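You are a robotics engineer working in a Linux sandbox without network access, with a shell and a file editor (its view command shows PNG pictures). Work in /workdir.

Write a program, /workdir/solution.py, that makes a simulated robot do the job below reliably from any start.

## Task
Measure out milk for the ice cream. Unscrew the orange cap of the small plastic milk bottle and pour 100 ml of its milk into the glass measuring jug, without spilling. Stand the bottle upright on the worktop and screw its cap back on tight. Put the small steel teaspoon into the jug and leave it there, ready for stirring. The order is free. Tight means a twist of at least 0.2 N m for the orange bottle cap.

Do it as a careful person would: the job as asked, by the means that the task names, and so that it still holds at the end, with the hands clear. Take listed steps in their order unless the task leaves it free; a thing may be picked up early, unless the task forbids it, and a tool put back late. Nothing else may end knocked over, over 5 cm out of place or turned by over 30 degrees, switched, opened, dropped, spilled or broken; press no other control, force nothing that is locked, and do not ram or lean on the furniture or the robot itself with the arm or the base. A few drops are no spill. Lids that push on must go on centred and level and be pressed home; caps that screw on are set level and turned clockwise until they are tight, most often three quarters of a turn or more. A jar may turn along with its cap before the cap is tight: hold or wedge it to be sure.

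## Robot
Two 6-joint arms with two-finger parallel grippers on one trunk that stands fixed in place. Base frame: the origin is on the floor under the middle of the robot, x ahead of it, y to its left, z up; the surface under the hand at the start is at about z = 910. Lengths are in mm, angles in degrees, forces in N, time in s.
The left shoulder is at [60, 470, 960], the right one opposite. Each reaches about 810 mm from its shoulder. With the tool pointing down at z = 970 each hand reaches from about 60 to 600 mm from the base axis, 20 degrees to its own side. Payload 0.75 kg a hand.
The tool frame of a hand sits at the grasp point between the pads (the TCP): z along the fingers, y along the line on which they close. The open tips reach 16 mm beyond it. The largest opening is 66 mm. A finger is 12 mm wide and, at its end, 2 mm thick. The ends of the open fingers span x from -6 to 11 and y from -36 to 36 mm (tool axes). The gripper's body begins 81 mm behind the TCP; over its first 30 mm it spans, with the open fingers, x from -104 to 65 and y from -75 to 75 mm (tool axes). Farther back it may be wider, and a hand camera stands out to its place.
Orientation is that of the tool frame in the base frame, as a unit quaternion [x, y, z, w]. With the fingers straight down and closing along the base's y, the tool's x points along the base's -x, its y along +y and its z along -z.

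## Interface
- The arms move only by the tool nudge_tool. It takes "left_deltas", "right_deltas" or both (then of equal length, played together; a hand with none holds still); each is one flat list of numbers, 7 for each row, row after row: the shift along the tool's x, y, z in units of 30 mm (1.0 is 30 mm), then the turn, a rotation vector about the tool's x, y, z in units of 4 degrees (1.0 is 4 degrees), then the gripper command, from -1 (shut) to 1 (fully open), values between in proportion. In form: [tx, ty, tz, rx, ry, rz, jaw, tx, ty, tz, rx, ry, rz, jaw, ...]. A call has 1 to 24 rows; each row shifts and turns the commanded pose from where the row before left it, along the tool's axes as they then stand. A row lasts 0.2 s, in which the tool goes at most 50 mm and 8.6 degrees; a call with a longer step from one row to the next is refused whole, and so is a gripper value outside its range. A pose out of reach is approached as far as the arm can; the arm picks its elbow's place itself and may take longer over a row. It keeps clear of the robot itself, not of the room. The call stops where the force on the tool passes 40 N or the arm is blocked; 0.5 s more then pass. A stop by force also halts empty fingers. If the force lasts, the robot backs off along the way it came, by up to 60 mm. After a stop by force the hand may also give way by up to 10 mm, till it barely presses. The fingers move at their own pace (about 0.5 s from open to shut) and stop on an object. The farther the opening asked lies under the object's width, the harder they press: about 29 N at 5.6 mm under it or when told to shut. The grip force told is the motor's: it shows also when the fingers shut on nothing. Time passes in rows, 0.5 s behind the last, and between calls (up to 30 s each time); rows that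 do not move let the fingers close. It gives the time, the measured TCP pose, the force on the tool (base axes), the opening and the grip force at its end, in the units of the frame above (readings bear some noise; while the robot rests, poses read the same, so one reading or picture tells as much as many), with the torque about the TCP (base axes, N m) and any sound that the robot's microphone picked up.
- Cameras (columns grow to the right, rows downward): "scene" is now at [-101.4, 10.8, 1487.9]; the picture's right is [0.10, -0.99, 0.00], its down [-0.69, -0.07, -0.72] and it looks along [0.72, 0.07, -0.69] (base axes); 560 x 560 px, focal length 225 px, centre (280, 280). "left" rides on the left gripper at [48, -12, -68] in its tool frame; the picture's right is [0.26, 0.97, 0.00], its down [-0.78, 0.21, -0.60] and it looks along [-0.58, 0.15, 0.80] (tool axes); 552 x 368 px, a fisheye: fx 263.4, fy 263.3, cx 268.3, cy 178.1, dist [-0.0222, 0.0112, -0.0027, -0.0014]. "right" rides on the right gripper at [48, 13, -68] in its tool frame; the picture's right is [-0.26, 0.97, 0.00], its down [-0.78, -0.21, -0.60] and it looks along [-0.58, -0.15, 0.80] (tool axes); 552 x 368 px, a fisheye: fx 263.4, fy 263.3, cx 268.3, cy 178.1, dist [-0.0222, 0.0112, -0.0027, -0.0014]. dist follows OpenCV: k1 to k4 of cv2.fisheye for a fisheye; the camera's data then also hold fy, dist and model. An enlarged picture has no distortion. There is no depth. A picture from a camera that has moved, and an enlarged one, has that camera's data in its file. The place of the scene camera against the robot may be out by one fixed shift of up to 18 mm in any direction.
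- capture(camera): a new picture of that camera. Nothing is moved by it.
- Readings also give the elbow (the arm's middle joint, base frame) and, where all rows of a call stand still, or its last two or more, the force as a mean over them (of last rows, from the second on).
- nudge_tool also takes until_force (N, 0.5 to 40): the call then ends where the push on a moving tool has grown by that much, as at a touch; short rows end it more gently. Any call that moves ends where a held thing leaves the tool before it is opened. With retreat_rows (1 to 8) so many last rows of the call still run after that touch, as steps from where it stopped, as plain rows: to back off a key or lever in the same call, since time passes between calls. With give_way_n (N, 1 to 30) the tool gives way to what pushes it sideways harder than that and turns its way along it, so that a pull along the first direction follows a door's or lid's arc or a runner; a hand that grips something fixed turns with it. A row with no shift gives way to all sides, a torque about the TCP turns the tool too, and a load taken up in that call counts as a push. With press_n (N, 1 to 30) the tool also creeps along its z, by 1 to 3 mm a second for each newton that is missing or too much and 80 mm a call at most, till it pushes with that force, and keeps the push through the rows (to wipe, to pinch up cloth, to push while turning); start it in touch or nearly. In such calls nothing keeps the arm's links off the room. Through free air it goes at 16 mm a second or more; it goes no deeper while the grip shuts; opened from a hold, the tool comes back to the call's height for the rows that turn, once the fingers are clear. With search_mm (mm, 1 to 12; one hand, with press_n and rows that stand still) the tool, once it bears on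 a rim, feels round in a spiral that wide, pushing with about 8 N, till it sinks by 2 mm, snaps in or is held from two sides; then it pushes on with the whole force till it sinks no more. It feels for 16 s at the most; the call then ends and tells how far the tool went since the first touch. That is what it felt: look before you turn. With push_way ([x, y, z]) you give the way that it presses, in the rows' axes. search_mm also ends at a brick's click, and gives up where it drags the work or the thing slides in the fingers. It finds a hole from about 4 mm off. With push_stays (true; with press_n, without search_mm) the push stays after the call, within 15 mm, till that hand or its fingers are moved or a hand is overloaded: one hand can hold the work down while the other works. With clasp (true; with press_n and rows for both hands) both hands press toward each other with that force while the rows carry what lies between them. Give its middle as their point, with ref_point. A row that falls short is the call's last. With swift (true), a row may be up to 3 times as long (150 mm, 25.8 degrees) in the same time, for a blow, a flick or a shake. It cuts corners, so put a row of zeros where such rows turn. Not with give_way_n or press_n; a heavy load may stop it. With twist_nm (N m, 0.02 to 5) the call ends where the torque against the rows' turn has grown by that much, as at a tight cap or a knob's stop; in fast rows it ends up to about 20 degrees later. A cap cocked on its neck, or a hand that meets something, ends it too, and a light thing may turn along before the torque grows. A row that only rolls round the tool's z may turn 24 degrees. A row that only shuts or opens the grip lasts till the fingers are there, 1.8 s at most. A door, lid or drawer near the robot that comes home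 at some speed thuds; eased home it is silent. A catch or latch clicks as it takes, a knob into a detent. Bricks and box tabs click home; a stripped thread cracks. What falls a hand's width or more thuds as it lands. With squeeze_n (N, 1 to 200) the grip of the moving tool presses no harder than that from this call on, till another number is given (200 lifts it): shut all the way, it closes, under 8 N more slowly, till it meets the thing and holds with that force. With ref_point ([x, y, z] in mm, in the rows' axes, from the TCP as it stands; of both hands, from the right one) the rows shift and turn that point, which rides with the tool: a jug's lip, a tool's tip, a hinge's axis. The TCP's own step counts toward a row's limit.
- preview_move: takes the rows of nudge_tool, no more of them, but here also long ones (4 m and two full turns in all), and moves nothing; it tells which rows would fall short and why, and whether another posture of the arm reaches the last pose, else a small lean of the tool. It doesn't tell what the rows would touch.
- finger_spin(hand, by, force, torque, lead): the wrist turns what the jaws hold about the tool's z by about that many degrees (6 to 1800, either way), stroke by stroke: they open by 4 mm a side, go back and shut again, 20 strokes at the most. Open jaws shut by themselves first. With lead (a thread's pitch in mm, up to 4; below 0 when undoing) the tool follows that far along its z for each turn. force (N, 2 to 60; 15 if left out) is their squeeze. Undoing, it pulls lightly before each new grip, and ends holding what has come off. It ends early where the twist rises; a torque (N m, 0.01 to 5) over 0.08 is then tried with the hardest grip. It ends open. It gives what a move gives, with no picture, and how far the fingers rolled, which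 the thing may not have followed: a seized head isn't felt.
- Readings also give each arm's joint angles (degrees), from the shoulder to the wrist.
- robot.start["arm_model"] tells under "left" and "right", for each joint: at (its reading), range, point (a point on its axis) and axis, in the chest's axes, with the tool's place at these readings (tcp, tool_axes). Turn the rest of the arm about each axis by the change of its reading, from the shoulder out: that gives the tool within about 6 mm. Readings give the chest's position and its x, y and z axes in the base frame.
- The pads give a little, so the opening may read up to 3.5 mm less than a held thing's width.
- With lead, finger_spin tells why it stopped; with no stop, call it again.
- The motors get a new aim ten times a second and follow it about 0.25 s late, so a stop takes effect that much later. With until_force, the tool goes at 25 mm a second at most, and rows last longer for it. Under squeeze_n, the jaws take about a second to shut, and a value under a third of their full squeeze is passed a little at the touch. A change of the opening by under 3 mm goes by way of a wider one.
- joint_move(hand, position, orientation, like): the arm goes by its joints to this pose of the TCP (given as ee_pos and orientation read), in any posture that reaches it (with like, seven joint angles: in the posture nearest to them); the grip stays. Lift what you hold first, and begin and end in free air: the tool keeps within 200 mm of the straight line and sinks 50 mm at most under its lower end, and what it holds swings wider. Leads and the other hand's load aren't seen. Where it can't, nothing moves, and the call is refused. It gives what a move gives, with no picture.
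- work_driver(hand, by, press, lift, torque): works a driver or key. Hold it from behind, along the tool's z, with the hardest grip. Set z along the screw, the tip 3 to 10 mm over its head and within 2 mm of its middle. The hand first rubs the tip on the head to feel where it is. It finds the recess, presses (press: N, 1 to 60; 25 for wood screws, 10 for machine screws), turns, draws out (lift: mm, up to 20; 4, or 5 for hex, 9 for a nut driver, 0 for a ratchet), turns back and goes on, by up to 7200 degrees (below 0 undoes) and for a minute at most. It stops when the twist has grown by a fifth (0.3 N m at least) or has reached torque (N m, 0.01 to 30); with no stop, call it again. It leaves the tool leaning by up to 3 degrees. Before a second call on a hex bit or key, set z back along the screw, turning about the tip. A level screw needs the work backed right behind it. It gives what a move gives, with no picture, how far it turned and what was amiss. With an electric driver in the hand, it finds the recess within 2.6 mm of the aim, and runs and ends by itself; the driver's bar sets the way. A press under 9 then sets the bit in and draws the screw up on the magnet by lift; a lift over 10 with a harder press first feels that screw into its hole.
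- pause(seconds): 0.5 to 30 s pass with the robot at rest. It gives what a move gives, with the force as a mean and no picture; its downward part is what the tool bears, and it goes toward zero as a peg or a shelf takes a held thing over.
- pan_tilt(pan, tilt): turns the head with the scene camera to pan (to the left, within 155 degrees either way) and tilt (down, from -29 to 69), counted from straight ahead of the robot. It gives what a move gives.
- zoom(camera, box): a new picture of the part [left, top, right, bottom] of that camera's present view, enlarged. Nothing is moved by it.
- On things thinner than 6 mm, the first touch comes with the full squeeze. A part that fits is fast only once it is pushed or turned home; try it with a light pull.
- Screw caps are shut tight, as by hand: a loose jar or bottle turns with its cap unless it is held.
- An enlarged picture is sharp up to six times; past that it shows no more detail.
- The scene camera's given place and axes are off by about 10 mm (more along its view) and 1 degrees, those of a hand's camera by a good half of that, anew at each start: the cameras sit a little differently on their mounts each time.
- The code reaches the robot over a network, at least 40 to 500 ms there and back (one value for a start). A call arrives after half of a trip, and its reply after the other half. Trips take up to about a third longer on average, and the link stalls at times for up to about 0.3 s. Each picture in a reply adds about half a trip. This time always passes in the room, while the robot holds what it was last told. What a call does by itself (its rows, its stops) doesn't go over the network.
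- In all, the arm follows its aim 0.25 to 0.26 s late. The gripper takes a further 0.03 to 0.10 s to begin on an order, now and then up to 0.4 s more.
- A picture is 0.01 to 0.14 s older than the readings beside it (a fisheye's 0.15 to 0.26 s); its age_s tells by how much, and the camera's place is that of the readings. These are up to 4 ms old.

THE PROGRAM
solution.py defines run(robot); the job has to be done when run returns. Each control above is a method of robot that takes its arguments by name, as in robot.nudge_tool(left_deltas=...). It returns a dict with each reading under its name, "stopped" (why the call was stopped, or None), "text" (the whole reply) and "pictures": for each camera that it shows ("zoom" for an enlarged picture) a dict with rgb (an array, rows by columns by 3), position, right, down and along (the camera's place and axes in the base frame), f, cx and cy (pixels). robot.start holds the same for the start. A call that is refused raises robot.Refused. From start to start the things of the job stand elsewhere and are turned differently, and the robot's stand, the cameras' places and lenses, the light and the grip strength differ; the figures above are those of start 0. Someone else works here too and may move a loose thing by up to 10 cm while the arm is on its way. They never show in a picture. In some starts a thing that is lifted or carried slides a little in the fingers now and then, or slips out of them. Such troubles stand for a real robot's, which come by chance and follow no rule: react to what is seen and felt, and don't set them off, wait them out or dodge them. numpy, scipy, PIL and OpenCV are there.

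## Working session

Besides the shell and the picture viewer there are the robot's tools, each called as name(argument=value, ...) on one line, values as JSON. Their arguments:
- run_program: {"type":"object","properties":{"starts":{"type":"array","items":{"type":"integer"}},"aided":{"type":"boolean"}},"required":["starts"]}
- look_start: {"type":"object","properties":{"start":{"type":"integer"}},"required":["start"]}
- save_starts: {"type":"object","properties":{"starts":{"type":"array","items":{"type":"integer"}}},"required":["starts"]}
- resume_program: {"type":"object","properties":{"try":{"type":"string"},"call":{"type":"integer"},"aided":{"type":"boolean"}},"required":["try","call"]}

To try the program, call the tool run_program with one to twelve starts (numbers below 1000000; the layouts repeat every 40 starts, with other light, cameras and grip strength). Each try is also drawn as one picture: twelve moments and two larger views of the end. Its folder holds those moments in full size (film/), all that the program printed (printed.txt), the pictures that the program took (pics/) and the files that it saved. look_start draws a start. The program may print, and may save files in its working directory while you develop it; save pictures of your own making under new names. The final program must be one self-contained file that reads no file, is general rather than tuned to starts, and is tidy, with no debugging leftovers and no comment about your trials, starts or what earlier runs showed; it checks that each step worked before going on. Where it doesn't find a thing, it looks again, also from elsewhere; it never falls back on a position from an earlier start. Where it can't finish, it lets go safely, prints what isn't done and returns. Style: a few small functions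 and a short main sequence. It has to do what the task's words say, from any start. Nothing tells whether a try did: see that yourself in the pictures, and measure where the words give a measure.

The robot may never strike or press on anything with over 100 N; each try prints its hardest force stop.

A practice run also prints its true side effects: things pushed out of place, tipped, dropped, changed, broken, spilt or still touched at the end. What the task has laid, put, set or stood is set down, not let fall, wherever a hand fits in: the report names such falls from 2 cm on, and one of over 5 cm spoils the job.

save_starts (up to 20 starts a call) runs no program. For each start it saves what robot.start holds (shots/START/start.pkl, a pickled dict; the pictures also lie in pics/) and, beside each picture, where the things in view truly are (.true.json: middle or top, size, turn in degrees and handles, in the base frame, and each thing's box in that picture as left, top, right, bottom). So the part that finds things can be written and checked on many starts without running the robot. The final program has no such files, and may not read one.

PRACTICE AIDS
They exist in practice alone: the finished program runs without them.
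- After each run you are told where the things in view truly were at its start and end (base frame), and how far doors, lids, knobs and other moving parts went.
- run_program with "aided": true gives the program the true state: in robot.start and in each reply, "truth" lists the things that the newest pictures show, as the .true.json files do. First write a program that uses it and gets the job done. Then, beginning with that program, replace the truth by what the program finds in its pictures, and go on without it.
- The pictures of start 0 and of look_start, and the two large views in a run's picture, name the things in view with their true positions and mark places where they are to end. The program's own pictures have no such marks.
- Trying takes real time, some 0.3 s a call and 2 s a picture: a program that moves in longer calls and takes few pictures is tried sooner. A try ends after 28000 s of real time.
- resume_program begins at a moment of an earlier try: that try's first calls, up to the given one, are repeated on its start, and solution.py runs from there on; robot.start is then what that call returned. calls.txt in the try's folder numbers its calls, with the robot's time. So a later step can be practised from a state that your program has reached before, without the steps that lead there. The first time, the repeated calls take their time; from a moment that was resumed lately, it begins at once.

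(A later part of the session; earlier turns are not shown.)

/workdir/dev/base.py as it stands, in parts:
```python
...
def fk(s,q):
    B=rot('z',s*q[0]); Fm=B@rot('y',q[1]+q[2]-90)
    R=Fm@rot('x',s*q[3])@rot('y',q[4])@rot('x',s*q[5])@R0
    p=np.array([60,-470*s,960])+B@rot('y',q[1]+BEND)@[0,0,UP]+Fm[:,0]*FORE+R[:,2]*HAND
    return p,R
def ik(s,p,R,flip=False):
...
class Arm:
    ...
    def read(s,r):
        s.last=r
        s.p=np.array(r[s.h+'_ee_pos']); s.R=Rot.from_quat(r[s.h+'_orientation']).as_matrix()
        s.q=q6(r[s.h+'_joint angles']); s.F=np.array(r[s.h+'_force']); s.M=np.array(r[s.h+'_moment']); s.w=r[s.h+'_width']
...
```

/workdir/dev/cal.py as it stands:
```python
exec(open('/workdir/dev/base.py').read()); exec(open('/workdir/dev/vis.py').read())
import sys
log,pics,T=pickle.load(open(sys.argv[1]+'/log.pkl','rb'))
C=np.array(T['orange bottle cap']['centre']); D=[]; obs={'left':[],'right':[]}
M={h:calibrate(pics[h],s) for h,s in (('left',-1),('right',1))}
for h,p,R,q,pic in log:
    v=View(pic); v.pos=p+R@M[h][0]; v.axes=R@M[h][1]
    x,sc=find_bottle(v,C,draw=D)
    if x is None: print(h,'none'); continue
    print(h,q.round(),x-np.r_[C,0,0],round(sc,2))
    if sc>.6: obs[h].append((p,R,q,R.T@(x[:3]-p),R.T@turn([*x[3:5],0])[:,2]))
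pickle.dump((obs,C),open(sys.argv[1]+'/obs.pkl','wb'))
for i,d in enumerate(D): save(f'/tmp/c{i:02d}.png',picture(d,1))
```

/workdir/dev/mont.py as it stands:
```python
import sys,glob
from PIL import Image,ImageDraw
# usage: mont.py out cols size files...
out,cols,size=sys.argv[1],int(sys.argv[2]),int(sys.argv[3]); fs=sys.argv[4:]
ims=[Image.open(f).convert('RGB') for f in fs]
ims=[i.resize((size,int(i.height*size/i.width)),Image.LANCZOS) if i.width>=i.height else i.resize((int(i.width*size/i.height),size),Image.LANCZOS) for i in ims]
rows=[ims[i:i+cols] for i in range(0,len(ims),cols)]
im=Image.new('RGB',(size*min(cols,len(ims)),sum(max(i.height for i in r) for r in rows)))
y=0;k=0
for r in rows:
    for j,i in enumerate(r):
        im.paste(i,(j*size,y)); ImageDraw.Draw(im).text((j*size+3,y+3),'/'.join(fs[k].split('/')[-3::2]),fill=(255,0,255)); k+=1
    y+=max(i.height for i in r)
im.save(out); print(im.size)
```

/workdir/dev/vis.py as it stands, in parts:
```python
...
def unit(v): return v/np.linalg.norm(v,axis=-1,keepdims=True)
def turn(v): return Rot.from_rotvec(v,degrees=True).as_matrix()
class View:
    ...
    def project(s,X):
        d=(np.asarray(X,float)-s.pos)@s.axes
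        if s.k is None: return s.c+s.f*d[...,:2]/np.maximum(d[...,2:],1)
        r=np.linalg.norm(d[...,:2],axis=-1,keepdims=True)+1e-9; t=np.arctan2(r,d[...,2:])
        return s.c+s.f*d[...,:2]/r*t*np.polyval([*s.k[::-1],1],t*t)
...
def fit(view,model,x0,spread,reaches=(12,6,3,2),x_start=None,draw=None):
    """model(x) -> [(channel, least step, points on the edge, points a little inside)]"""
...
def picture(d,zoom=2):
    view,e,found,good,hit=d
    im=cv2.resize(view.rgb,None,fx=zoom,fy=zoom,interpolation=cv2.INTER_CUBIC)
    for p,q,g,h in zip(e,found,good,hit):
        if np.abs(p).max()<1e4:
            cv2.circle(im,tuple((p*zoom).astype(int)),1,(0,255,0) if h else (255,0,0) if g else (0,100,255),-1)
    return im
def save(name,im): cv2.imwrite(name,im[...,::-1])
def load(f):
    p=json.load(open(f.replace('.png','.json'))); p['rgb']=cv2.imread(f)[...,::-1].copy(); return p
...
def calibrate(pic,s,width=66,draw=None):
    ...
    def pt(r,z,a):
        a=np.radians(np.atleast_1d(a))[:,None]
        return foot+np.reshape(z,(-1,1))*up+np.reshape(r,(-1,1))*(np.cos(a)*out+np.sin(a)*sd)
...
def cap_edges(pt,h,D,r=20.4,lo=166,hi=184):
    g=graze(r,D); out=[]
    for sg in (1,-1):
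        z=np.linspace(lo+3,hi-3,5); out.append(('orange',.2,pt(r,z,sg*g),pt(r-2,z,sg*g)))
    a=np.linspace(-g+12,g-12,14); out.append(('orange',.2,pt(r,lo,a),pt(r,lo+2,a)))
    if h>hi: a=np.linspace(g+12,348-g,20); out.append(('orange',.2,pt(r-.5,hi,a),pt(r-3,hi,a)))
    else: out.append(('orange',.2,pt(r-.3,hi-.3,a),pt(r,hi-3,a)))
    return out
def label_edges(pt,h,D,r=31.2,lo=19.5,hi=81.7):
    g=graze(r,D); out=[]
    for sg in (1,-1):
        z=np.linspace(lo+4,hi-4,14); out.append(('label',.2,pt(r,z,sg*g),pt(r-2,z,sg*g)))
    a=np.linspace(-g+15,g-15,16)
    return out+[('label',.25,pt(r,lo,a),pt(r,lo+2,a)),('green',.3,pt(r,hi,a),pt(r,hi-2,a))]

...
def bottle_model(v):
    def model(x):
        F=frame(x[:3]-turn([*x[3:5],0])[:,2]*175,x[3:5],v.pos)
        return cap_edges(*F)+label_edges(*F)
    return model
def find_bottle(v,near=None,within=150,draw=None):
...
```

View /tmp/a.png

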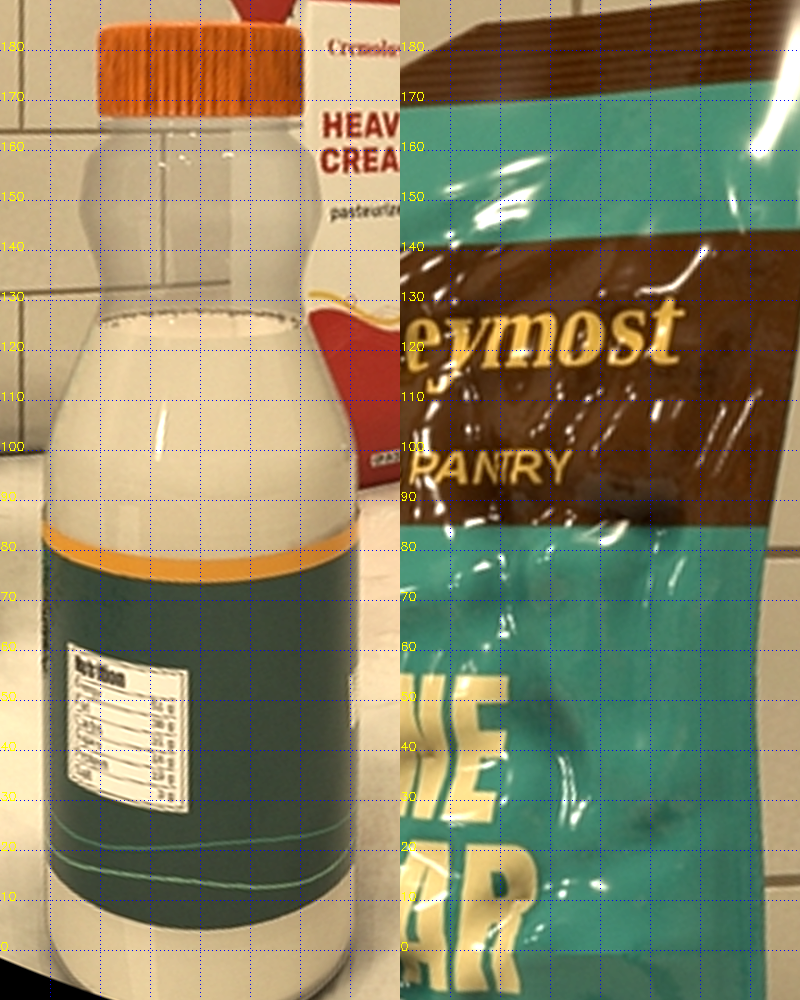

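```bash
cd /workdir; d=$(ls -d runs/*|tail -1); sed -i 's/a=np.linspace(g+12,348-g,20)/a=np.linspace(g+12,348-g,14)/' dev/vis.py;  python3 dev/cal.py $d | tail -10; python3 dev/mont.py /tmp/a.png 5 360 /tmp/c??.png
cat > dev/cal2.py <<'E'
exec(open('/workdir/dev/base.py').read()); exec(open('/workdir/dev/vis.py').read())
import sys
obs,C=pickle.load(open(sys.argv[1]+'/obs.pkl','rb'))
for h,s in (('right',1),('left',-1)):
    def res(x):
        out=[]
        for p,R,q,c,up in obs[h]:
            P,M=fk(s,ik(s,p,R)+x[:6]); out.append(np.r_[P+M@c-C-x[6:9],np.degrees(M@up)[:2]*3])
        return np.r_[np.ravel(out),x/np.r_[[3]*6,[1]*3]]
    x=least_squares(res,np.zeros(9)).x; print(h,x); print(res(x)[:-9].reshape(-1,5)/[1,1,1,3,3])
E
python3 dev/cal2.py $d
```

```text
left [ 73.  12.  76. -30.  60.  44.] [ 15.85 -12.7   -4.41   1.5    7.09] 0.62
left [ 73.   3. 100. -52.  41.  13.] [ 3.77 -7.65 -1.94  0.49  3.32] 0.7
left [ 64.   4.  91. -23.  39.   1.] [  8.63 -12.4    2.21   1.31   4.28] 0.68
left [ 60.   4.  97. -21.  28. -29.] [ 4.05 -8.8   5.    0.6   2.2 ] 0.77
left [ 51.   7.  86.  17.  42. -24.] [  8.72 -12.24   6.7    1.72   2.42] 0.76
left [ 89.  25.  79. -71.  72.  72.] [ 4.93 -1.33 -9.48 -0.94  1.19] 0.69
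left [ 75.   8. 104. -69.  34. 104.] [ 2.84  0.52 -3.8  -1.48  1.21] 0.71
left [ 74.   0. 109. -63.  30.  96.] [ 0.73 -0.43 -2.56 -2.    0.79] 0.7
left [ 86.  23.  94. -85.  61. 112.] [ 7.65  1.75 -8.77 -0.53  1.88] 0.79
left [ 88.  43.  49. -68.  81. 146.] [ 5.41 -0.64 -8.7  -0.47  1.17] 0.66
(1800, 1440)
right [-0.85 -1.06  0.72  2.55 -0.52  0.86  2.82  2.92  0.7 ]
[[ 0.21  3.63  0.24  0.17  0.56]
 [-0.97  0.37  1.99 -0.15  0.05]
 [ 2.78  3.38  1.05  0.92  0.99]
 [ 0.97 -1.67  0.73 -0.51 -0.31]
 [ 2.73 -1.91  0.53 -0.09 -0.09]
 [-0.68 -0.23 -1.19 -0.25 -0.23]
 [-0.27 -0.46 -0.78  0.08 -0.24]
 [-1.96 -0.2  -1.87 -0.17  0.48]]
left [ 0.27 -1.6   1.45 -1.8  -0.26 -0.66  1.8  -2.77  7.72]
[[ 2.03  0.2   3.61  1.31 -0.82]
 [13.39 -5.   -0.4   4.97 -2.14]
 [-2.98 -2.   -0.09  1.25 -1.19]
 [ 2.91 -4.58  1.9   2.11 -2.15]
 [-3.92 -1.62  3.13  0.07 -1.51]
 [ 2.04 -3.44  2.    0.31 -2.77]
 [ 0.36  0.92 -0.66 -0.62  0.53]
 [-5.94  4.13 -1.2  -0.72  0.84]
 [-8.03  3.92 -1.04 -1.19  1.38]
 [-0.13  2.21 -2.06  0.16 -0.02]
 [ 2.09  2.48  2.52 -0.7   0.03]]
```

View /tmp/a.png

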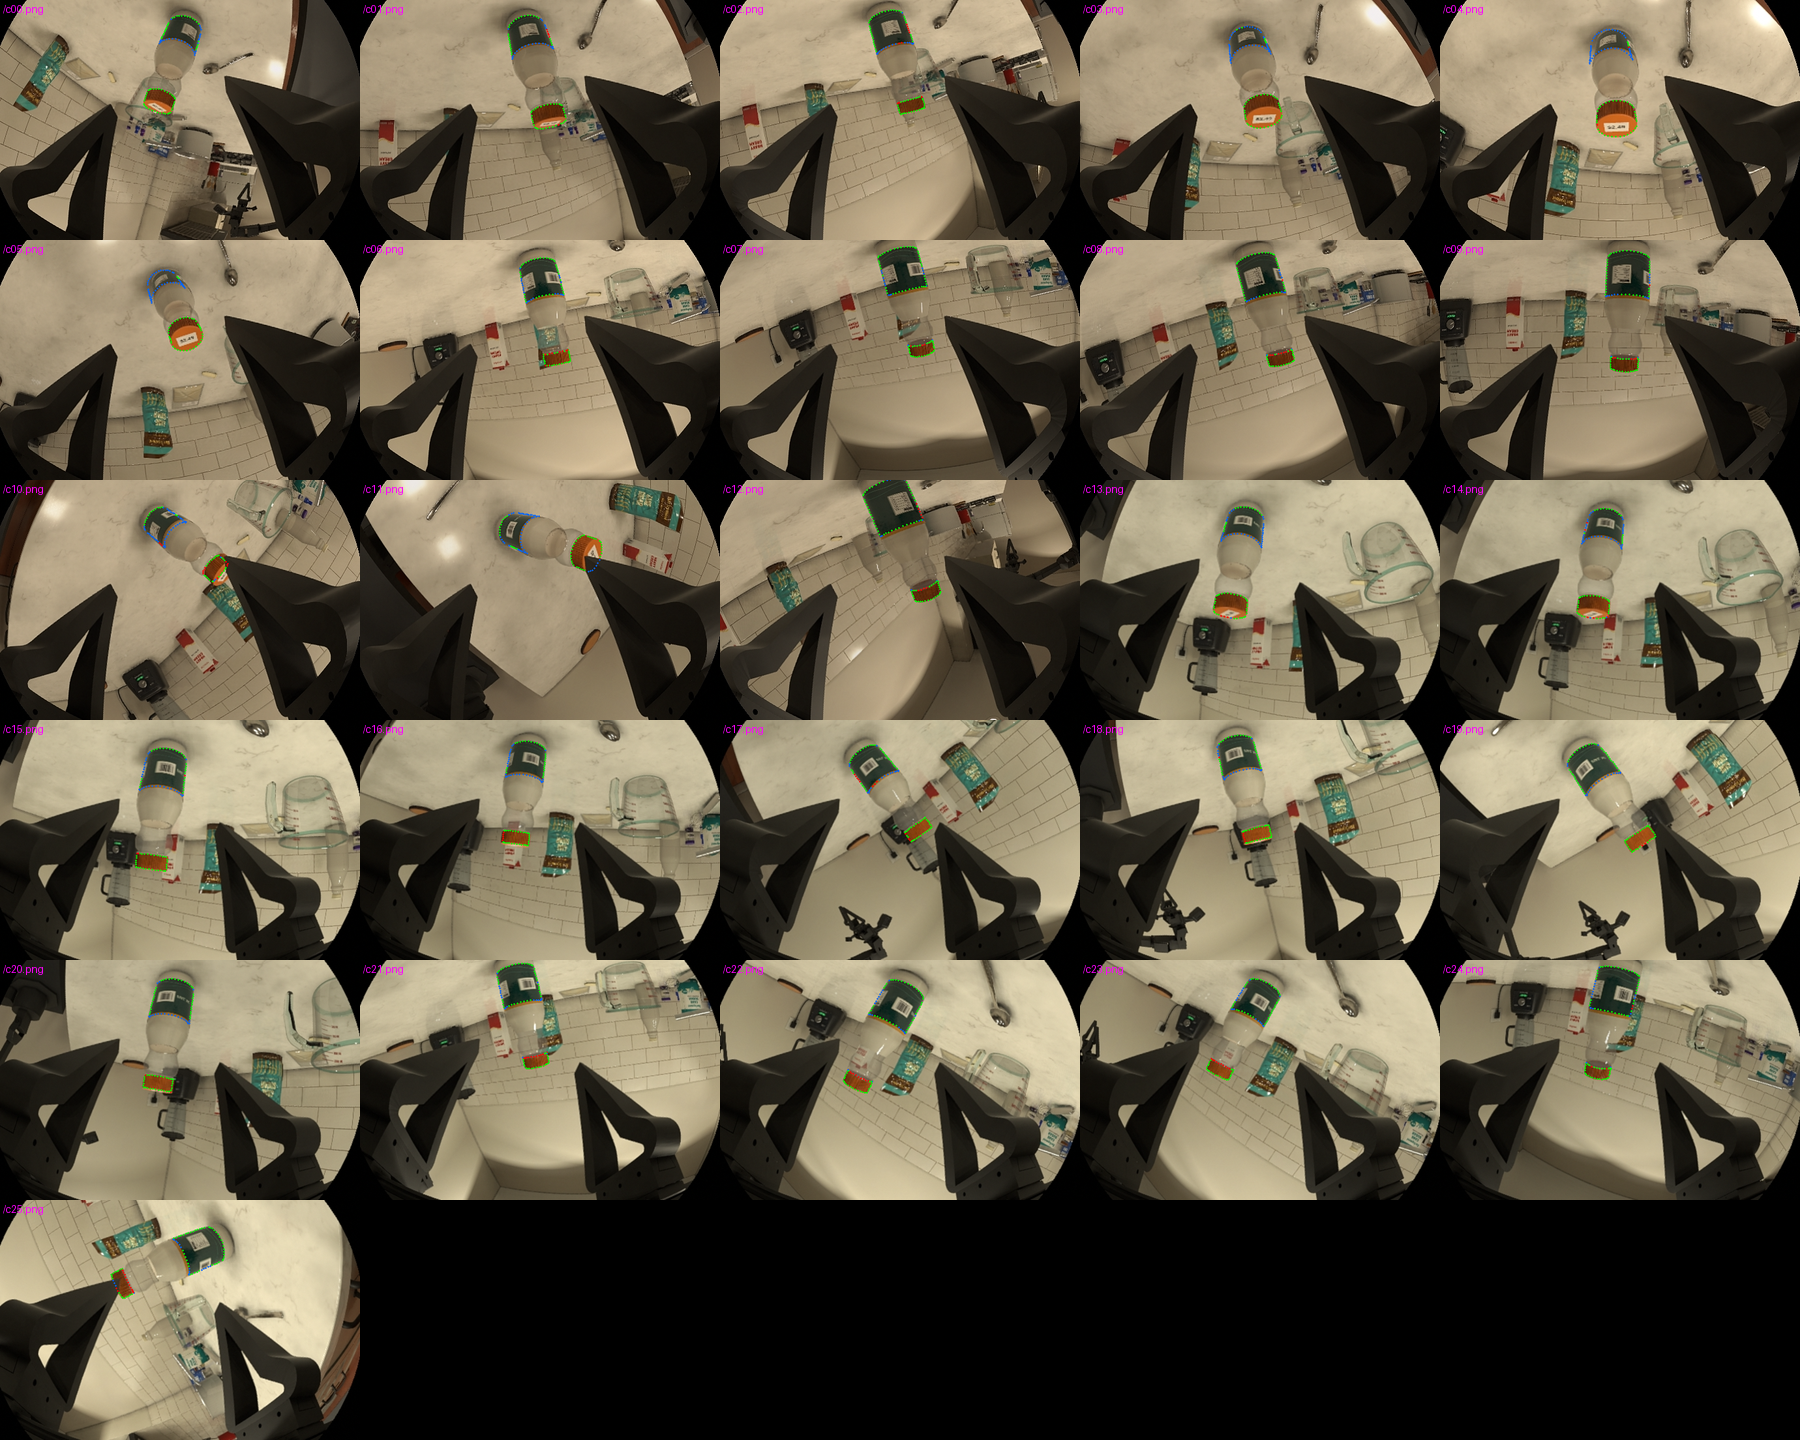

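```bash
cd /workdir
cat > dev/core.py <<'E'
import numpy as np, json, cv2, time, pickle
from scipy import ndimage
from scipy.optimize import least_squares
from scipy.spatial.transform import Rotation as Rot
np.set_printoptions(precision=2,suppress=True,linewidth=200)
LOG=[]
UP,FORE,HAND,BEND=305.9,300.0,200.0,11.31
R0=np.array([[0,0,1.],[0,1,0],[-1,0,0]])
Z=np.array([0,0,1.])
TOP=910
def rot(ax,d):
    c,s=np.cos(np.radians(d)),np.sin(np.radians(d))
    return np.array({'x':[[1,0,0],[0,c,-s],[0,s,c]],'y':[[c,0,s],[0,1,0],[-s,0,c]],'z':[[c,-s,0],[s,c,0],[0,0,1]]}[ax])
def side(a,p): return rot('z',a)@rot('y',p)@R0
def angles(R): return np.degrees(Rot.from_matrix(R).as_rotvec())
def fk(s,q):
    B=rot('z',s*q[0]); Fm=B@rot('y',q[1]+q[2]-90)
    R=Fm@rot('x',s*q[3])@rot('y',q[4])@rot('x',s*q[5])@R0
    p=np.array([60,-470*s,960])+B@rot('y',q[1]+BEND)@[0,0,UP]+Fm[:,0]*FORE+R[:,2]*HAND
    return p,R
def ik(s,p,R):
    w=p-R[:,2]*HAND-[60,-470*s,960]
    yaw=np.degrees(np.arctan2(w[1],w[0])); r=np.hypot(w[0],w[1]); D=np.linalg.norm(w)
    a=np.degrees(np.arccos(np.clip((UP**2+D*D-FORE**2)/(2*UP*D),-1,1))); b=np.degrees(np.arccos(np.clip((FORE**2+D*D-UP**2)/(2*FORE*D),-1,1)))
    el=np.degrees(np.arctan2(w[2],r))
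    q2=90-el-a-BEND; dip=b-el
    M=(rot('z',yaw)@rot('y',dip)).T@R@R0.T
    e=np.degrees([np.arctan2(M[1,0],-M[2,0]),np.arccos(np.clip(M[0,0],-1,1)),np.arctan2(M[0,1],M[0,2])])
    return np.array([s*yaw,q2,dip+90-q2,s*e[0],e[1],s*e[2]])
def q6(q): return np.array(q)[[0,1,3,4,5,6]]
def truth(r): return {t['name']:t for t in r.get('truth',[])}
def zoom_at(robot,v,X,h,cam='scene'):
    u,w=v.project(X); H,W=v.rgb.shape[:2]
    u=min(max(u,h),W-h); w=min(max(w,h),H-h)
    return robot.zoom(camera=cam,box=[int(u-h),int(w-h),int(u+h),int(w+h)])
E
cat > dev/hand.py <<'E'
class Hand:
    def __init__(s,robot,h):
        s.robot=robot; s.h=h; s.s=1 if h=='right' else -1
        s.slack=np.zeros(6); s.P=np.diag([1.5,1.5,1.5,2.5,2.5,2.5,500,500])**2; s.spot=np.zeros(2)
        s.read(robot.start); s.seen_q=s.q; s.sync(); s.jaw=1
        s.lead={1:np.array([.3,.25,.35,.35,.25,.3]),-1:-np.array([.25,1.6,.35,.25,.35,.1])}
        s.eye,s.axes,sc=calibrate(robot.start['pictures'][h],s.s)
    def sync(s):
        s.cp,s.cR=fk(s.s,s.q); s.aim=s.q.copy(); s.off=np.zeros(6)
    def read(s,r):
        s.last=r
        s.q=ik(s.s,np.array(r[s.h+'_ee_pos']),Rot.from_quat(r[s.h+'_orientation']).as_matrix())
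        s.F=np.array(r[s.h+'_force']); s.M=np.array(r[s.h+'_moment']); s.w=r[s.h+'_width']
    @property
    def p(s): return fk(s.s,s.q+s.slack)[0]
    @property
    def R(s): return fk(s.s,s.q+s.slack)[1]
    def send(s,qs,**kw):
        for i in range(0,len(qs),24):
            rows=[]
            for q in qs[i:i+24]:
                p,R=fk(s.s,q)
                rows+=[*(s.cR.T@(p-s.cp)/30),*(angles(s.cR.T@R)/4),s.jaw]; s.cp,s.cR=p,R
            r=s.robot.nudge_tool(**{s.h+'_deltas':[float(v) for v in rows]},**kw)
            s.read(r); LOG.append((s.h,s.q,q,s.F,s.M,r['stopped'],list(kw)))
            if r['stopped']: break
        return r
    def follow(s,qs,hold=0,**kw):
        out=[]; prev=s.q; start=s.q; way=np.zeros(6)
        for q in qs:
            d=q-prev; act=np.abs(d)>.12; prev=np.where(act,q,prev); way=np.where(act,np.sign(d),way)
            s.off=np.where(act,np.where(d>0,s.lead[1],s.lead[-1]),s.off); out.append(q+s.off)
        r=s.send(out+out[-1:]*hold,**kw); s.aim=qs[-1]
        if not r['stopped']:
            for sg in (1,-1): s.lead[sg]=np.where(way==sg,np.clip(s.lead[sg]+(s.aim-s.q)*[.8,.9,.8,.5,.5,.5],-4,4),s.lead[sg])
        return r
    def go(s,p=None,R=None,jaw=None,mm=20,deg=4,tag='',fix=0,tol=1.0,**kw):
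        p0,Ra=fk(s.s,s.aim+s.slack)
        p=p0 if p is None else np.array(p,float); R=Ra if R is None else R
        if jaw is not None: s.jaw=jaw
        rv=angles(Ra.T@R); n=max(1,int(np.ceil(max(np.linalg.norm(p-p0)/mm,np.linalg.norm(rv)/deg))))
        r=s.follow([ik(s.s,p0+(p-p0)*t,Ra@turn(rv*t))-s.slack for t in np.arange(1,n+1)/n],**kw)
        for it in range(fix):
            if r['stopped'] or np.linalg.norm(s.p-p)<tol: break
            r=s.follow([s.aim])
        s.rep(tag); return r
    def swing(s,p,R,tag=''):
        q=ik(s.s,p,R)-s.slack; fine=np.linspace(s.aim,q,200); P=[fk(s.s,a) for a in fine]
        cost=np.cumsum([0]+[max(np.linalg.norm(a[0]-b[0])/22,np.linalg.norm(angles(a[1].T@b[1]))/5) for a,b in zip(P,P[1:])])
        n=int(cost[-1])+1
        r=s.follow([s.aim+(q-s.aim)*t for t in np.interp(np.arange(1,n+1)/n*cost[-1],cost,np.linspace(0,1,200))]); s.rep(tag); return r
    def grip(s,jaw,**kw):
        s.jaw=jaw; r=s.send([ik(s.s,s.cp,s.cR)]*3,**kw); s.rep('grip'); return r
    def look(s):
        r=s.robot.capture(camera=s.h); v=View(r['pictures'][s.h]); v.pos=s.p+s.R@s.eye; v.axes=s.R@s.axes; s.truth=truth(r); return v
    def learn(s,x,new=False):
        """x: cap middle and tilt of the standing bottle, as seen"""
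        c,up=s.R.T@(x[:3]-s.p),s.R.T@turn([*x[3:5],0])[:,2]
        u=unit((x[:3]-s.p-s.R@s.eye)*[1,1,0]); A=np.array([u,np.cross(Z,u)])
        def h(st):
            p,R=fk(s.s,s.q+st[:6]); return np.r_[p+R@c-[*st[6:],TOP+175],np.degrees(A@R@up)]
        s.P[:6,:6]+=np.eye(6)*(.02+(np.linalg.norm(s.q-s.seen_q)/150)**2); s.seen_q=s.q
        if new or np.linalg.norm(x[:2]-s.spot)>20: s.P[6:]=0; s.P[:,6:]=0; s.P[6:,6:]=np.eye(2)*500**2; s.spot=x[:2]
        st=np.r_[s.slack,s.spot]; e=h(st); H=np.array([h(st+d)-e for d in np.eye(8)*.01]).T*100
        K=s.P@H.T@np.linalg.inv(H@s.P@H.T+np.diag([1.5,1.5,2,1.2,.3])**2)
        st=st-K@e; s.P-=K@H@s.P; s.slack,s.spot=st[:6],st[6:]
        print('   learn',e,'->',h(st),'slack',s.slack,'spot',s.spot)
        return s.p+s.R@c
    def rep(s,tag=''):
        r=s.last; p,R=fk(s.s,s.aim+s.slack)
        extra=[l for l in r['text'].split('\n') if not l.startswith(('left_','right_','chest','head','time')) and 'allow a turn' not in l]
        print(f"{r['time']:6.1f} {s.h[0]} {tag} p={s.p.round(1)} dp={np.round(s.p-p,1)} dR={np.round(angles(s.R@R.T),1)} q={s.q.round().astype(int)} F={s.F} Mz={s.M[2]} w={s.w} g={r[s.h+'_gripper_force']} {r['stopped'] or ''} {extra or ''}")
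E
python3 - <<'E'
s=open('/workdir/dev/vis.py').read()
s=s.replace("('label',.2,pt(r,z,sg*g)","('label',.1,pt(r,z,sg*g)").replace("('label',.25,pt(r,lo,a)","('label',.15,pt(r,lo,a)").replace("('green',.3,pt(r,hi,a)","('label',.15,pt(r,hi,a)")
open('/workdir/dev/vis.py','w').write(s)
E
cat > dev/t3.py <<'E'
N=[0]
def see(A,near,new=False):
    v=A.look(); D=[]
    dr=[]; x0=np.r_[near,0,0]; x,sc=fit(v,bottle_model(v),x0,[10,10,10,4,4],(12,6,3,2),draw=dr)
    if sc<.7:
        x2,sc2=find_bottle(v,near,draw=D)
        if sc2>sc: x,sc,dr=x2,sc2,D
    N[0]+=1; save(f'fit{N[0]:02d}.png',picture(dr[0],1)); print('   saw',x,round(sc,2))
    return A.learn(x,new)
def run(robot):
  try: run2(robot)
  finally: pickle.dump(LOG,open('log.pkl','wb'))
def run2(robot):
    s=robot.start; T=truth(s); sc=View(s['pictures']['scene'])
    R=Hand(robot,'right'); L=Hand(robot,'left')
    C=np.array(T['orange bottle cap']['centre'])
    M=side(0,12); H=175-68
    R.swing(C-M[:,2]*220+[0,0,30],side(0,45),'a')
    for d in (170,100,60,38):
        R.go(C-[0,0,H]-M[:,2]*d,M,tag=f'd{d}',fix=3 if d<70 else 0); C=see(R,C)
    R.go(C-[0,0,H]-M[:,2]*32,M,tag='d32',fix=3)
    R.go(C-[0,0,H]+M[:,2]*5,M,tag='in',mm=8); C=see(R,C)
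    R.grip(-1); v=R.look()
    R.go(R.p+[0,0,40],tag='lift',fix=1); v=R.look()
    W=np.array([350,90,TOP+68.]); M=side(35,12)
    R.go(W+[0,0,40],M,tag='carry',fix=1); R.look(); print(R.truth.get('small milk bottle'))
    R.go(W+[0,0,25],M,tag='pre',mm=5)
    R.go(W-[0,0,25],M,tag='down',mm=4,until_force=5); R.sync(); R.look(); print(R.truth.get('small milk bottle'))
    R.grip(1); C=see(R,R.p+[0,0,H],True)
    R.go(C-[0,0,H]+M[:,2]*5,M,tag='again',fix=3); C=see(R,C); print(R.truth.get('small milk bottle'))
    R.grip(-1)
    M=side(-55,90)
    L.swing(C+[0,0,90]+M[:,0]*25,side(-55,75),'over'); C=see(L,C)
    L.go(C+[0,0,60],M,tag='60',fix=1); C=see(L,C)
    L.go(C+[0,0,32],M,tag='32',fix=3); C=see(L,C)
    zoom_at(robot,sc,C,60)
    L.go(C+[0,0,7],M,tag='on',mm=6,fix=3); see(L,C)
    zoom_at(robot,sc,C,45)
    pickle.dump({h.h:{k:v for k,v in h.__dict__.items() if k not in('robot',)} for h in (R,L)},open('state.pkl','wb'))
E
cat dev/core.py dev/vis.py dev/hand.py dev/t3.py > solution.py
```

```text
(no output)
```

run_program(starts=[0], aided=true)

```text
start 0: the program ran to its end; ended at 56 s after 48 calls; force stops 0; side effects: small milk is still touched; picture: runs/010_start0/film.png
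truly, at the start (base frame, mm): small milk bottle middle [647.0, -234.0, 1000.0], turned -5.0 degrees; glass measuring jug middle [625.0, 109.0, 968.0], turned -84.0 degrees; quartz worktop top [630.0, -40.0, 910.0], turned -90.0 degrees; teaspoon middle [464.0, 175.0, 917.0], turned -118.0 degrees; steel pot middle [661.0, 466.0, 1000.0], turned -64.0 degrees; orange bottle cap middle [647.0, -234.0, 1085.0], turned -5.0 degrees; top left drawer unit drawer middle [472.0, 622.0, 779.0], slid to 0.0 (shut 0.0, open 475.0)
truly, at the end (base frame, mm): small milk bottle middle [323.0, 98.0, 1000.0], turned 31.0 degrees; glass measuring jug middle [625.0, 109.0, 968.0], turned -84.0 degrees; quartz worktop top [630.0, -40.0, 910.0], turned -90.0 degrees; teaspoon middle [464.0, 175.0, 917.0], turned -118.0 degrees; orange bottle cap middle [323.0, 98.0, 1085.0], turned 31.0 degrees; short whisk middle [720.0, 328.0, 937.0], turned 2.0 degrees; latex finger cot middle [766.0, 1.0, 916.0], turned -28.0 degrees
truly, parts that move: top left drawer unit drawer slides from 0 (shut) to 475 (open) mm: 0 at the start, 0 to 0 on the way, 0 at the end
 bottle', 'centre': [322.0, 97.0, 1000.0], 'size': [63.0, 62.0, 180.0], 'yaw': 31.0, 'tilt': 0, 'foot_top_z': [910.0, 1091.0]}
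  31.5 r grip p=[350.3  90.  973. ] dp=[-0.7 -0.3 -3.4] dR=[-1.3  0.4  0.4] q=[  75   33   89 -110   43  127] F=[ 2.2  6.5 -3.8] Mz=-0.19 w=65.9 g=0.2  
   saw [ 352.29   96.02 1082.35   -2.73    2.07] 0.16
   learn [ 0.    0.   -2.65  3.1   1.47] -> [-0.05 -0.07  0.95  2.5   0.36] slack [-1.46  0.15  0.16 -1.51 -1.39  0.59] spot [359.52  92.07]
  35.4 r again p=[364.1  93.7 977.2] dp=[ 0.6 -1.1 -0.7] dR=[-0.3  0.5 -0.5] q=[  74   34   87 -108   41  123] F=[ -4.3 -15.5   3. ] Mz=0.32 w=65.9 g=0.1  
   saw [ 357.78   91.99 1089.61    1.11   -0.45] 0.12
   learn [-1.74 -0.09  4.61 -0.86 -0.83] -> [-0.67 -0.1   1.13 -0.63 -0.31] slack [-2.1   0.25  0.51 -1.4  -1.24  0.35] spot [364.74  88.24]
{'name': 'small milk bottle', 'centre': [322.0, 97.0, 1000.0], 'size': [63.0, 62.0, 180.0], 'yaw': 31.0, 'tilt': 0, 'foot_top_z': [910.0, 1090.0]}
  37.2 r grip p=[370.9  88.5 973.6] dp=[ 1.1 -1.2 -0.8] dR=[-0.2  0.5 -0.4] q=[  74   34   87 -108   41  124] F=[ -4.3 -13.    2.5] Mz=0.03 w=56.1 g=29.2  
  41.6 l over p=[ 348.4  107.3 1174.5] dp=[-1.3 -1.3 -1.6] dR=[ 0.3  0.  -0.1] q=[ 51  17  45   1 103  -4] F=[-12.1  16.3 -14.5] Mz=0.06 w=66.3 g=0.1  
   saw [ 327.31   99.57 1078.93   -2.49   -1.19] 0.35
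   learn [ 0.    0.   -6.07 -2.75  0.23] -> [-0.09  0.04 -0.33 -0.8   0.02] slack [-0.   -0.9  -0.17 -0.52  2.97 -0.1 ] spot [319.11 113.96]
  44.5 l 60 p=[ 319.   113.6 1144.8] dp=[ 0.  -0.4  0.1] dR=[ 0.3 -0.3 -0.1] q=[ 54  24  42   0 113  -1] F=[  7.  -11.7   8.3] Mz=0.08 w=66.3 g=0.0  
   saw [ 321.57  114.37 1086.62    7.95   -0.78] 0.45
   learn [ 2.46  0.41  1.62  3.81 -6.99] -> [ 0.45  0.12  1.58 -1.87 -1.41] slack [-4.18 -0.32 -0.63  4.15 -3.65 -8.52] spot [351.71  96.82]
  49.2 l 32 p=[ 352.    96.  1116.8] dp=[-0.2 -0.9 -1.8] dR=[0.2 0.1 0.1] q=[ 56  31  34  -4 119   6] F=[ 10.9 -17.1   9.2] Mz=0.01 w=66.3 g=0.1  
   saw [ 353.49   99.96 1085.      1.84    1.34] 0.5
   learn [ 1.78  3.14 -0.    2.12 -0.84] -> [ 0.36  1.09  0.33  1.47 -0.32] slack [-3.22 -0.37 -0.63  4.53 -4.4  -9.34] spot [347.62  90.82]
  54.6 l on p=[ 347.7   91.5 1091.9] dp=[-0.3 -0.4 -0.5] dR=[0.  0.2 0.1] q=[ 56  28  45  -4 112   7] F=[ 4.7 -7.6 -1.8] Mz=0.0 w=66.3 g=0.0  
   saw [ 347.35   93.33 1086.52    0.7     1.88] 0.52
   learn [-0.26  2.51  1.52  1.94  0.53] -> [-0.33  1.38  0.7   1.58  0.28] slack [-2.97 -0.13 -0.87  4.15 -4.65 -8.5 ] spot [348.2   89.95]
```

```bash
cd /workdir; d=$(ls -d runs/*|tail -1); cut -c1-200 $d/printed.txt | head -42; python3 dev/mont.py /tmp/a.png 4 450 $d/fit*.png $d/pics/*zoom.png
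```

```text
   3.8 r a p=[ 430.1 -232.4 1160.7] dp=[-1.7  1.6 -0. ] dR=[-0.4 -0.2  0.1] q=[ 46  -5  88 -34  67  51] F=[-8.  -8.7 -6.1] Mz=-0.13 w=65.8 g=0.0  
   6.2 r d170 p=[ 481.  -236.2 1013.7] dp=[ 0.3 -2.2  0.4] dR=[-0.   0.3 -0.3] q=[  46    7  123 -111   49  133] F=[0.7 0.7 5.5] Mz=0.19 w=65.8 g=0.0  
   saw [ 661.46 -260.41 1094.45    0.81   -1.38] 0.84
   learn [ 0.    0.    9.45 -1.24 -1.01] -> [-0.08 -0.04 -0.08 -0.33 -0.01] slack [ 0.01  0.27  0.37  0.26 -0.66 -0.65] spot [ 661.77 -257.44]
   8.4 r d100 p=[ 563.1 -256.1  995.5] dp=[-0.7  1.4 -3.2] dR=[-0.2  0.4  0.4] q=[  35   16  113 -123   41  139] F=[-12.1  -5.9   2.7] Mz=-0.31 w=65.8 g=0.1  
   saw [ 661.77 -253.68 1085.87    0.51    0.06] 0.86
   learn [ 0.01  3.76  0.87  0.1  -0.51] -> [-0.24  0.19 -0.16  0.29 -0.09] slack [ 0.02  0.51 -0.05 -0.9  -1.82 -0.56] spot [ 663.4  -244.91]
  10.0 r d60 p=[ 604.2 -245.2  989.5] dp=[-0.3 -0.5 -0.8] dR=[-0.2  0.2  0.2] q=[  33   23  103 -121   40  136] F=[-11.7  -7.3   0.4] Mz=-0.21 w=65.8 g=0.1  
   saw [ 661.37 -244.06 1084.41    0.11    0.35] 0.71
   learn [-2.02  0.85 -0.59  0.36 -0.08] -> [-1.05  0.11 -0.24  0.31 -0.05] slack [-0.43  0.49 -0.04 -0.94 -1.79 -0.58] spot [ 664.07 -248.86]
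  11.5 r d38 p=[ 626.5 -248.   985.5] dp=[ 0.6  0.7 -0.1] dR=[-0.3  0.1  0.2] q=[  31   26   99 -121   38  136] F=[-12.8  -6.2   2.2] Mz=-0.26 w=65.8 g=0.0  
   saw [ 662.24 -248.27 1084.49    0.19    0.4 ] 0.65
   learn [-1.83  0.59 -0.51  0.42 -0.13] -> [-1.1   0.07 -0.27  0.37 -0.08] slack [-0.59  0.43  0.04 -1.02 -1.76 -0.57] spot [ 663.65 -249.98]
  12.8 r d32 p=[ 631.2 -249.2  984. ] dp=[-0.   0.7 -0.4] dR=[-0.2  0.1  0. ] q=[  31   27   98 -121   38  136] F=[-14.2  -5.9   3. ] Mz=-0.32 w=65.8 g=0.0  
  14.4 r in p=[ 667.6 -250.5  974.9] dp=[ 0.1 -0.6 -1.8] dR=[ 0.1  0.4 -0. ] q=[  29   33   89 -121   34  133] F=[-13.9  -6.    2.6] Mz=-0.21 w=65.8 g=0.0  
   saw [ 660.28 -249.58 1084.5     0.21   -0.39] 0.38
   learn [-3.37  0.4  -0.5  -0.34 -0.28] -> [-1.98 -0.08 -0.38 -0.17 -0.14] slack [-0.85 -0.04  0.73 -1.17 -1.85 -0.48] spot [ 661.36 -252.86]
  16.3 r grip p=[ 667.5 -254.1  975.2] dp=[ 1.3 -0.6 -1.6] dR=[ 0.1  0.5 -0.1] q=[  29   33   89 -120   34  133] F=[-8.  -1.9  3. ] Mz=-0.18 w=57.7 g=29.3  
  18.5 r lift p=[ 668.4 -255.7 1012.3] dp=[ 0.9 -1.5 -2.9] dR=[ 0.2  0.4 -0.2] q=[  28   29   87 -112   32  124] F=[  2.3   0.9 -12.4] Mz=0.32 w=57.7 g=29.1  
  25.2 r carry p=[ 351.1   90.2 1015.4] dp=[ 1.1  0.2 -2.6] dR=[-0.4 -0.  -0.3] q=[  75   29   86 -102   41  117] F=[  1.1   2.  -12.8] Mz=0.12 w=57.7 g=29.0  
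{'name': 'small milk bottle', 'centre': [322.0, 97.0, 1041.0], 'size': [63.0, 62.0, 180.0], 'yaw': 31.0, 'tilt': 1, 'foot_top_z': [951.0, 1132.0]}
  26.8 r pre p=[349.8  89.2 999.2] dp=[-0.2 -0.8 -3.8] dR=[-0.4  0.1 -0. ] q=[  75   31   88 -106   42  121] F=[0.3 2.1 2.6] Mz=0.24 w=57.7 g=29.2  
  29.8 r down p=[351.   90.2 976.4] dp=[ 1.   0.2 23.4] dR=[ 0.8 -0.9 -0.3] q=[  75   33   89 -111   44  129] F=[ 0.3  2.4 -1.8] Mz=-0.34 w=57.7 g=29.0 stopped in row 11 (right hand): the force on the
{'name': 'small milk bottle', 'centre': [322.0, 97.0, 1000.0], 'size': [63.0, 62.0, 180.0], 'yaw': 31.0, 'tilt': 0, 'foot_top_z': [910.0, 1091.0]}
  31.5 r grip p=[350.3  90.  973. ] dp=[-0.7 -0.3 -3.4] dR=[-1.3  0.4  0.4] q=[  75   33   89 -110   43  127] F=[ 2.2  6.5 -3.8] Mz=-0.19 w=65.9 g=0.2  
   saw [ 352.29   96.02 1082.35   -2.73    2.07] 0.16
   learn [ 0.    0.   -2.65  3.1   1.47] -> [-0.05 -0.07  0.95  2.5   0.36] slack [-1.46  0.15  0.16 -1.51 -1.39  0.59] spot [359.52  92.07]
  35.4 r again p=[364.1  93.7 977.2] dp=[ 0.6 -1.1 -0.7] dR=[-0.3  0.5 -0.5] q=[  74   34   87 -108   41  123] F=[ -4.3 -15.5   3. ] Mz=0.32 w=65.9 g=0.1  
   saw [ 357.78   91.99 1089.61    1.11   -0.45] 0.12
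   learn [-1.74 -0.09  4.61 -0.86 -0.83] -> [-0.67 -0.1   1.13 -0.63 -0.31] slack [-2.1   0.25  0.51 -1.4  -1.24  0.35] spot [364.74  88.24]
{'name': 'small milk bottle', 'centre': [322.0, 97.0, 1000.0], 'size': [63.0, 62.0, 180.0], 'yaw': 31.0, 'tilt': 0, 'foot_top_z': [910.0, 1090.0]}
  37.2 r grip p=[370.9  88.5 973.6] dp=[ 1.1 -1.2 -0.8] dR=[-0.2  0.5 -0.4] q=[  74   34   87 -108   41  124] F=[ -4.3 -13.    2.5] Mz=0.03 w=56.1 g=29.2  
  41.6 l over p=[ 348.4  107.3 1174.5] dp=[-1.3 -1.3 -1.6] dR=[ 0.3  0.  -0.1] q=[ 51  17  45   1 103  -4] F=[-12.1  16.3 -14.5] Mz=0.06 w=66.3 g=0.1  
   saw [ 327.31   99.57 1078.93   -2.49   -1.19] 0.35
   learn [ 0.    0.   -6.07 -2.75  0.23] -> [-0.09  0.04 -0.33 -0.8   0.02] slack [-0.   -0.9  -0.17 -0.52  2.97 -0.1 ] spot [319.11 113.96]
  44.5 l 60 p=[ 319.   113.6 1144.8] dp=[ 0.  -0.4  0.1] dR=[ 0.3 -0.3 -0.1] q=[ 54  24  42   0 113  -1] F=[  7.  -11.7   8.3] Mz=0.08 w=66.3 g=0.0  
   saw [ 321.57  114.37 1086.62    7.95   -0.78] 0.45
   learn [ 2.46  0.41  1.62  3.81 -6.99] -> [ 0.45  0.12  1.58 -1.87 -1.41] slack [-4.18 -0.32 -0.63  4.15 -3.65 -8.52] spot [351.71  96.82]
  49.2 l 32 p=[ 352.    96.  1116.8] dp=[-0.2 -0.9 -1.8] dR=[0.2 0.1 0.1] q=[ 56  31  34  -4 119   6] F=[ 10.9 -17.1   9.2] Mz=0.01 w=66.3 g=0.1  
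   saw [ 353.49   99.96 1085.      1.84    1.34] 0.5
   learn [ 1.78  3.14 -0.    2.12 -0.84] -> [ 0.36  1.09  0.33  1.47 -0.32] slack [-3.22 -0.37 -0.63  4.53 -4.4  -9.34] spot [347.62  90.82]
  54.6 l on p=[ 347.7   91.5 1091.9] dp=[-0.3 -0.4 -0.5] dR=[0.  0.2 0.1] q=[ 56  28  45  -4 112   7] F=[ 4.7 -7.6 -1.8] Mz=0.0 w=66.3 g=0.0  
(1800, 1500)
```

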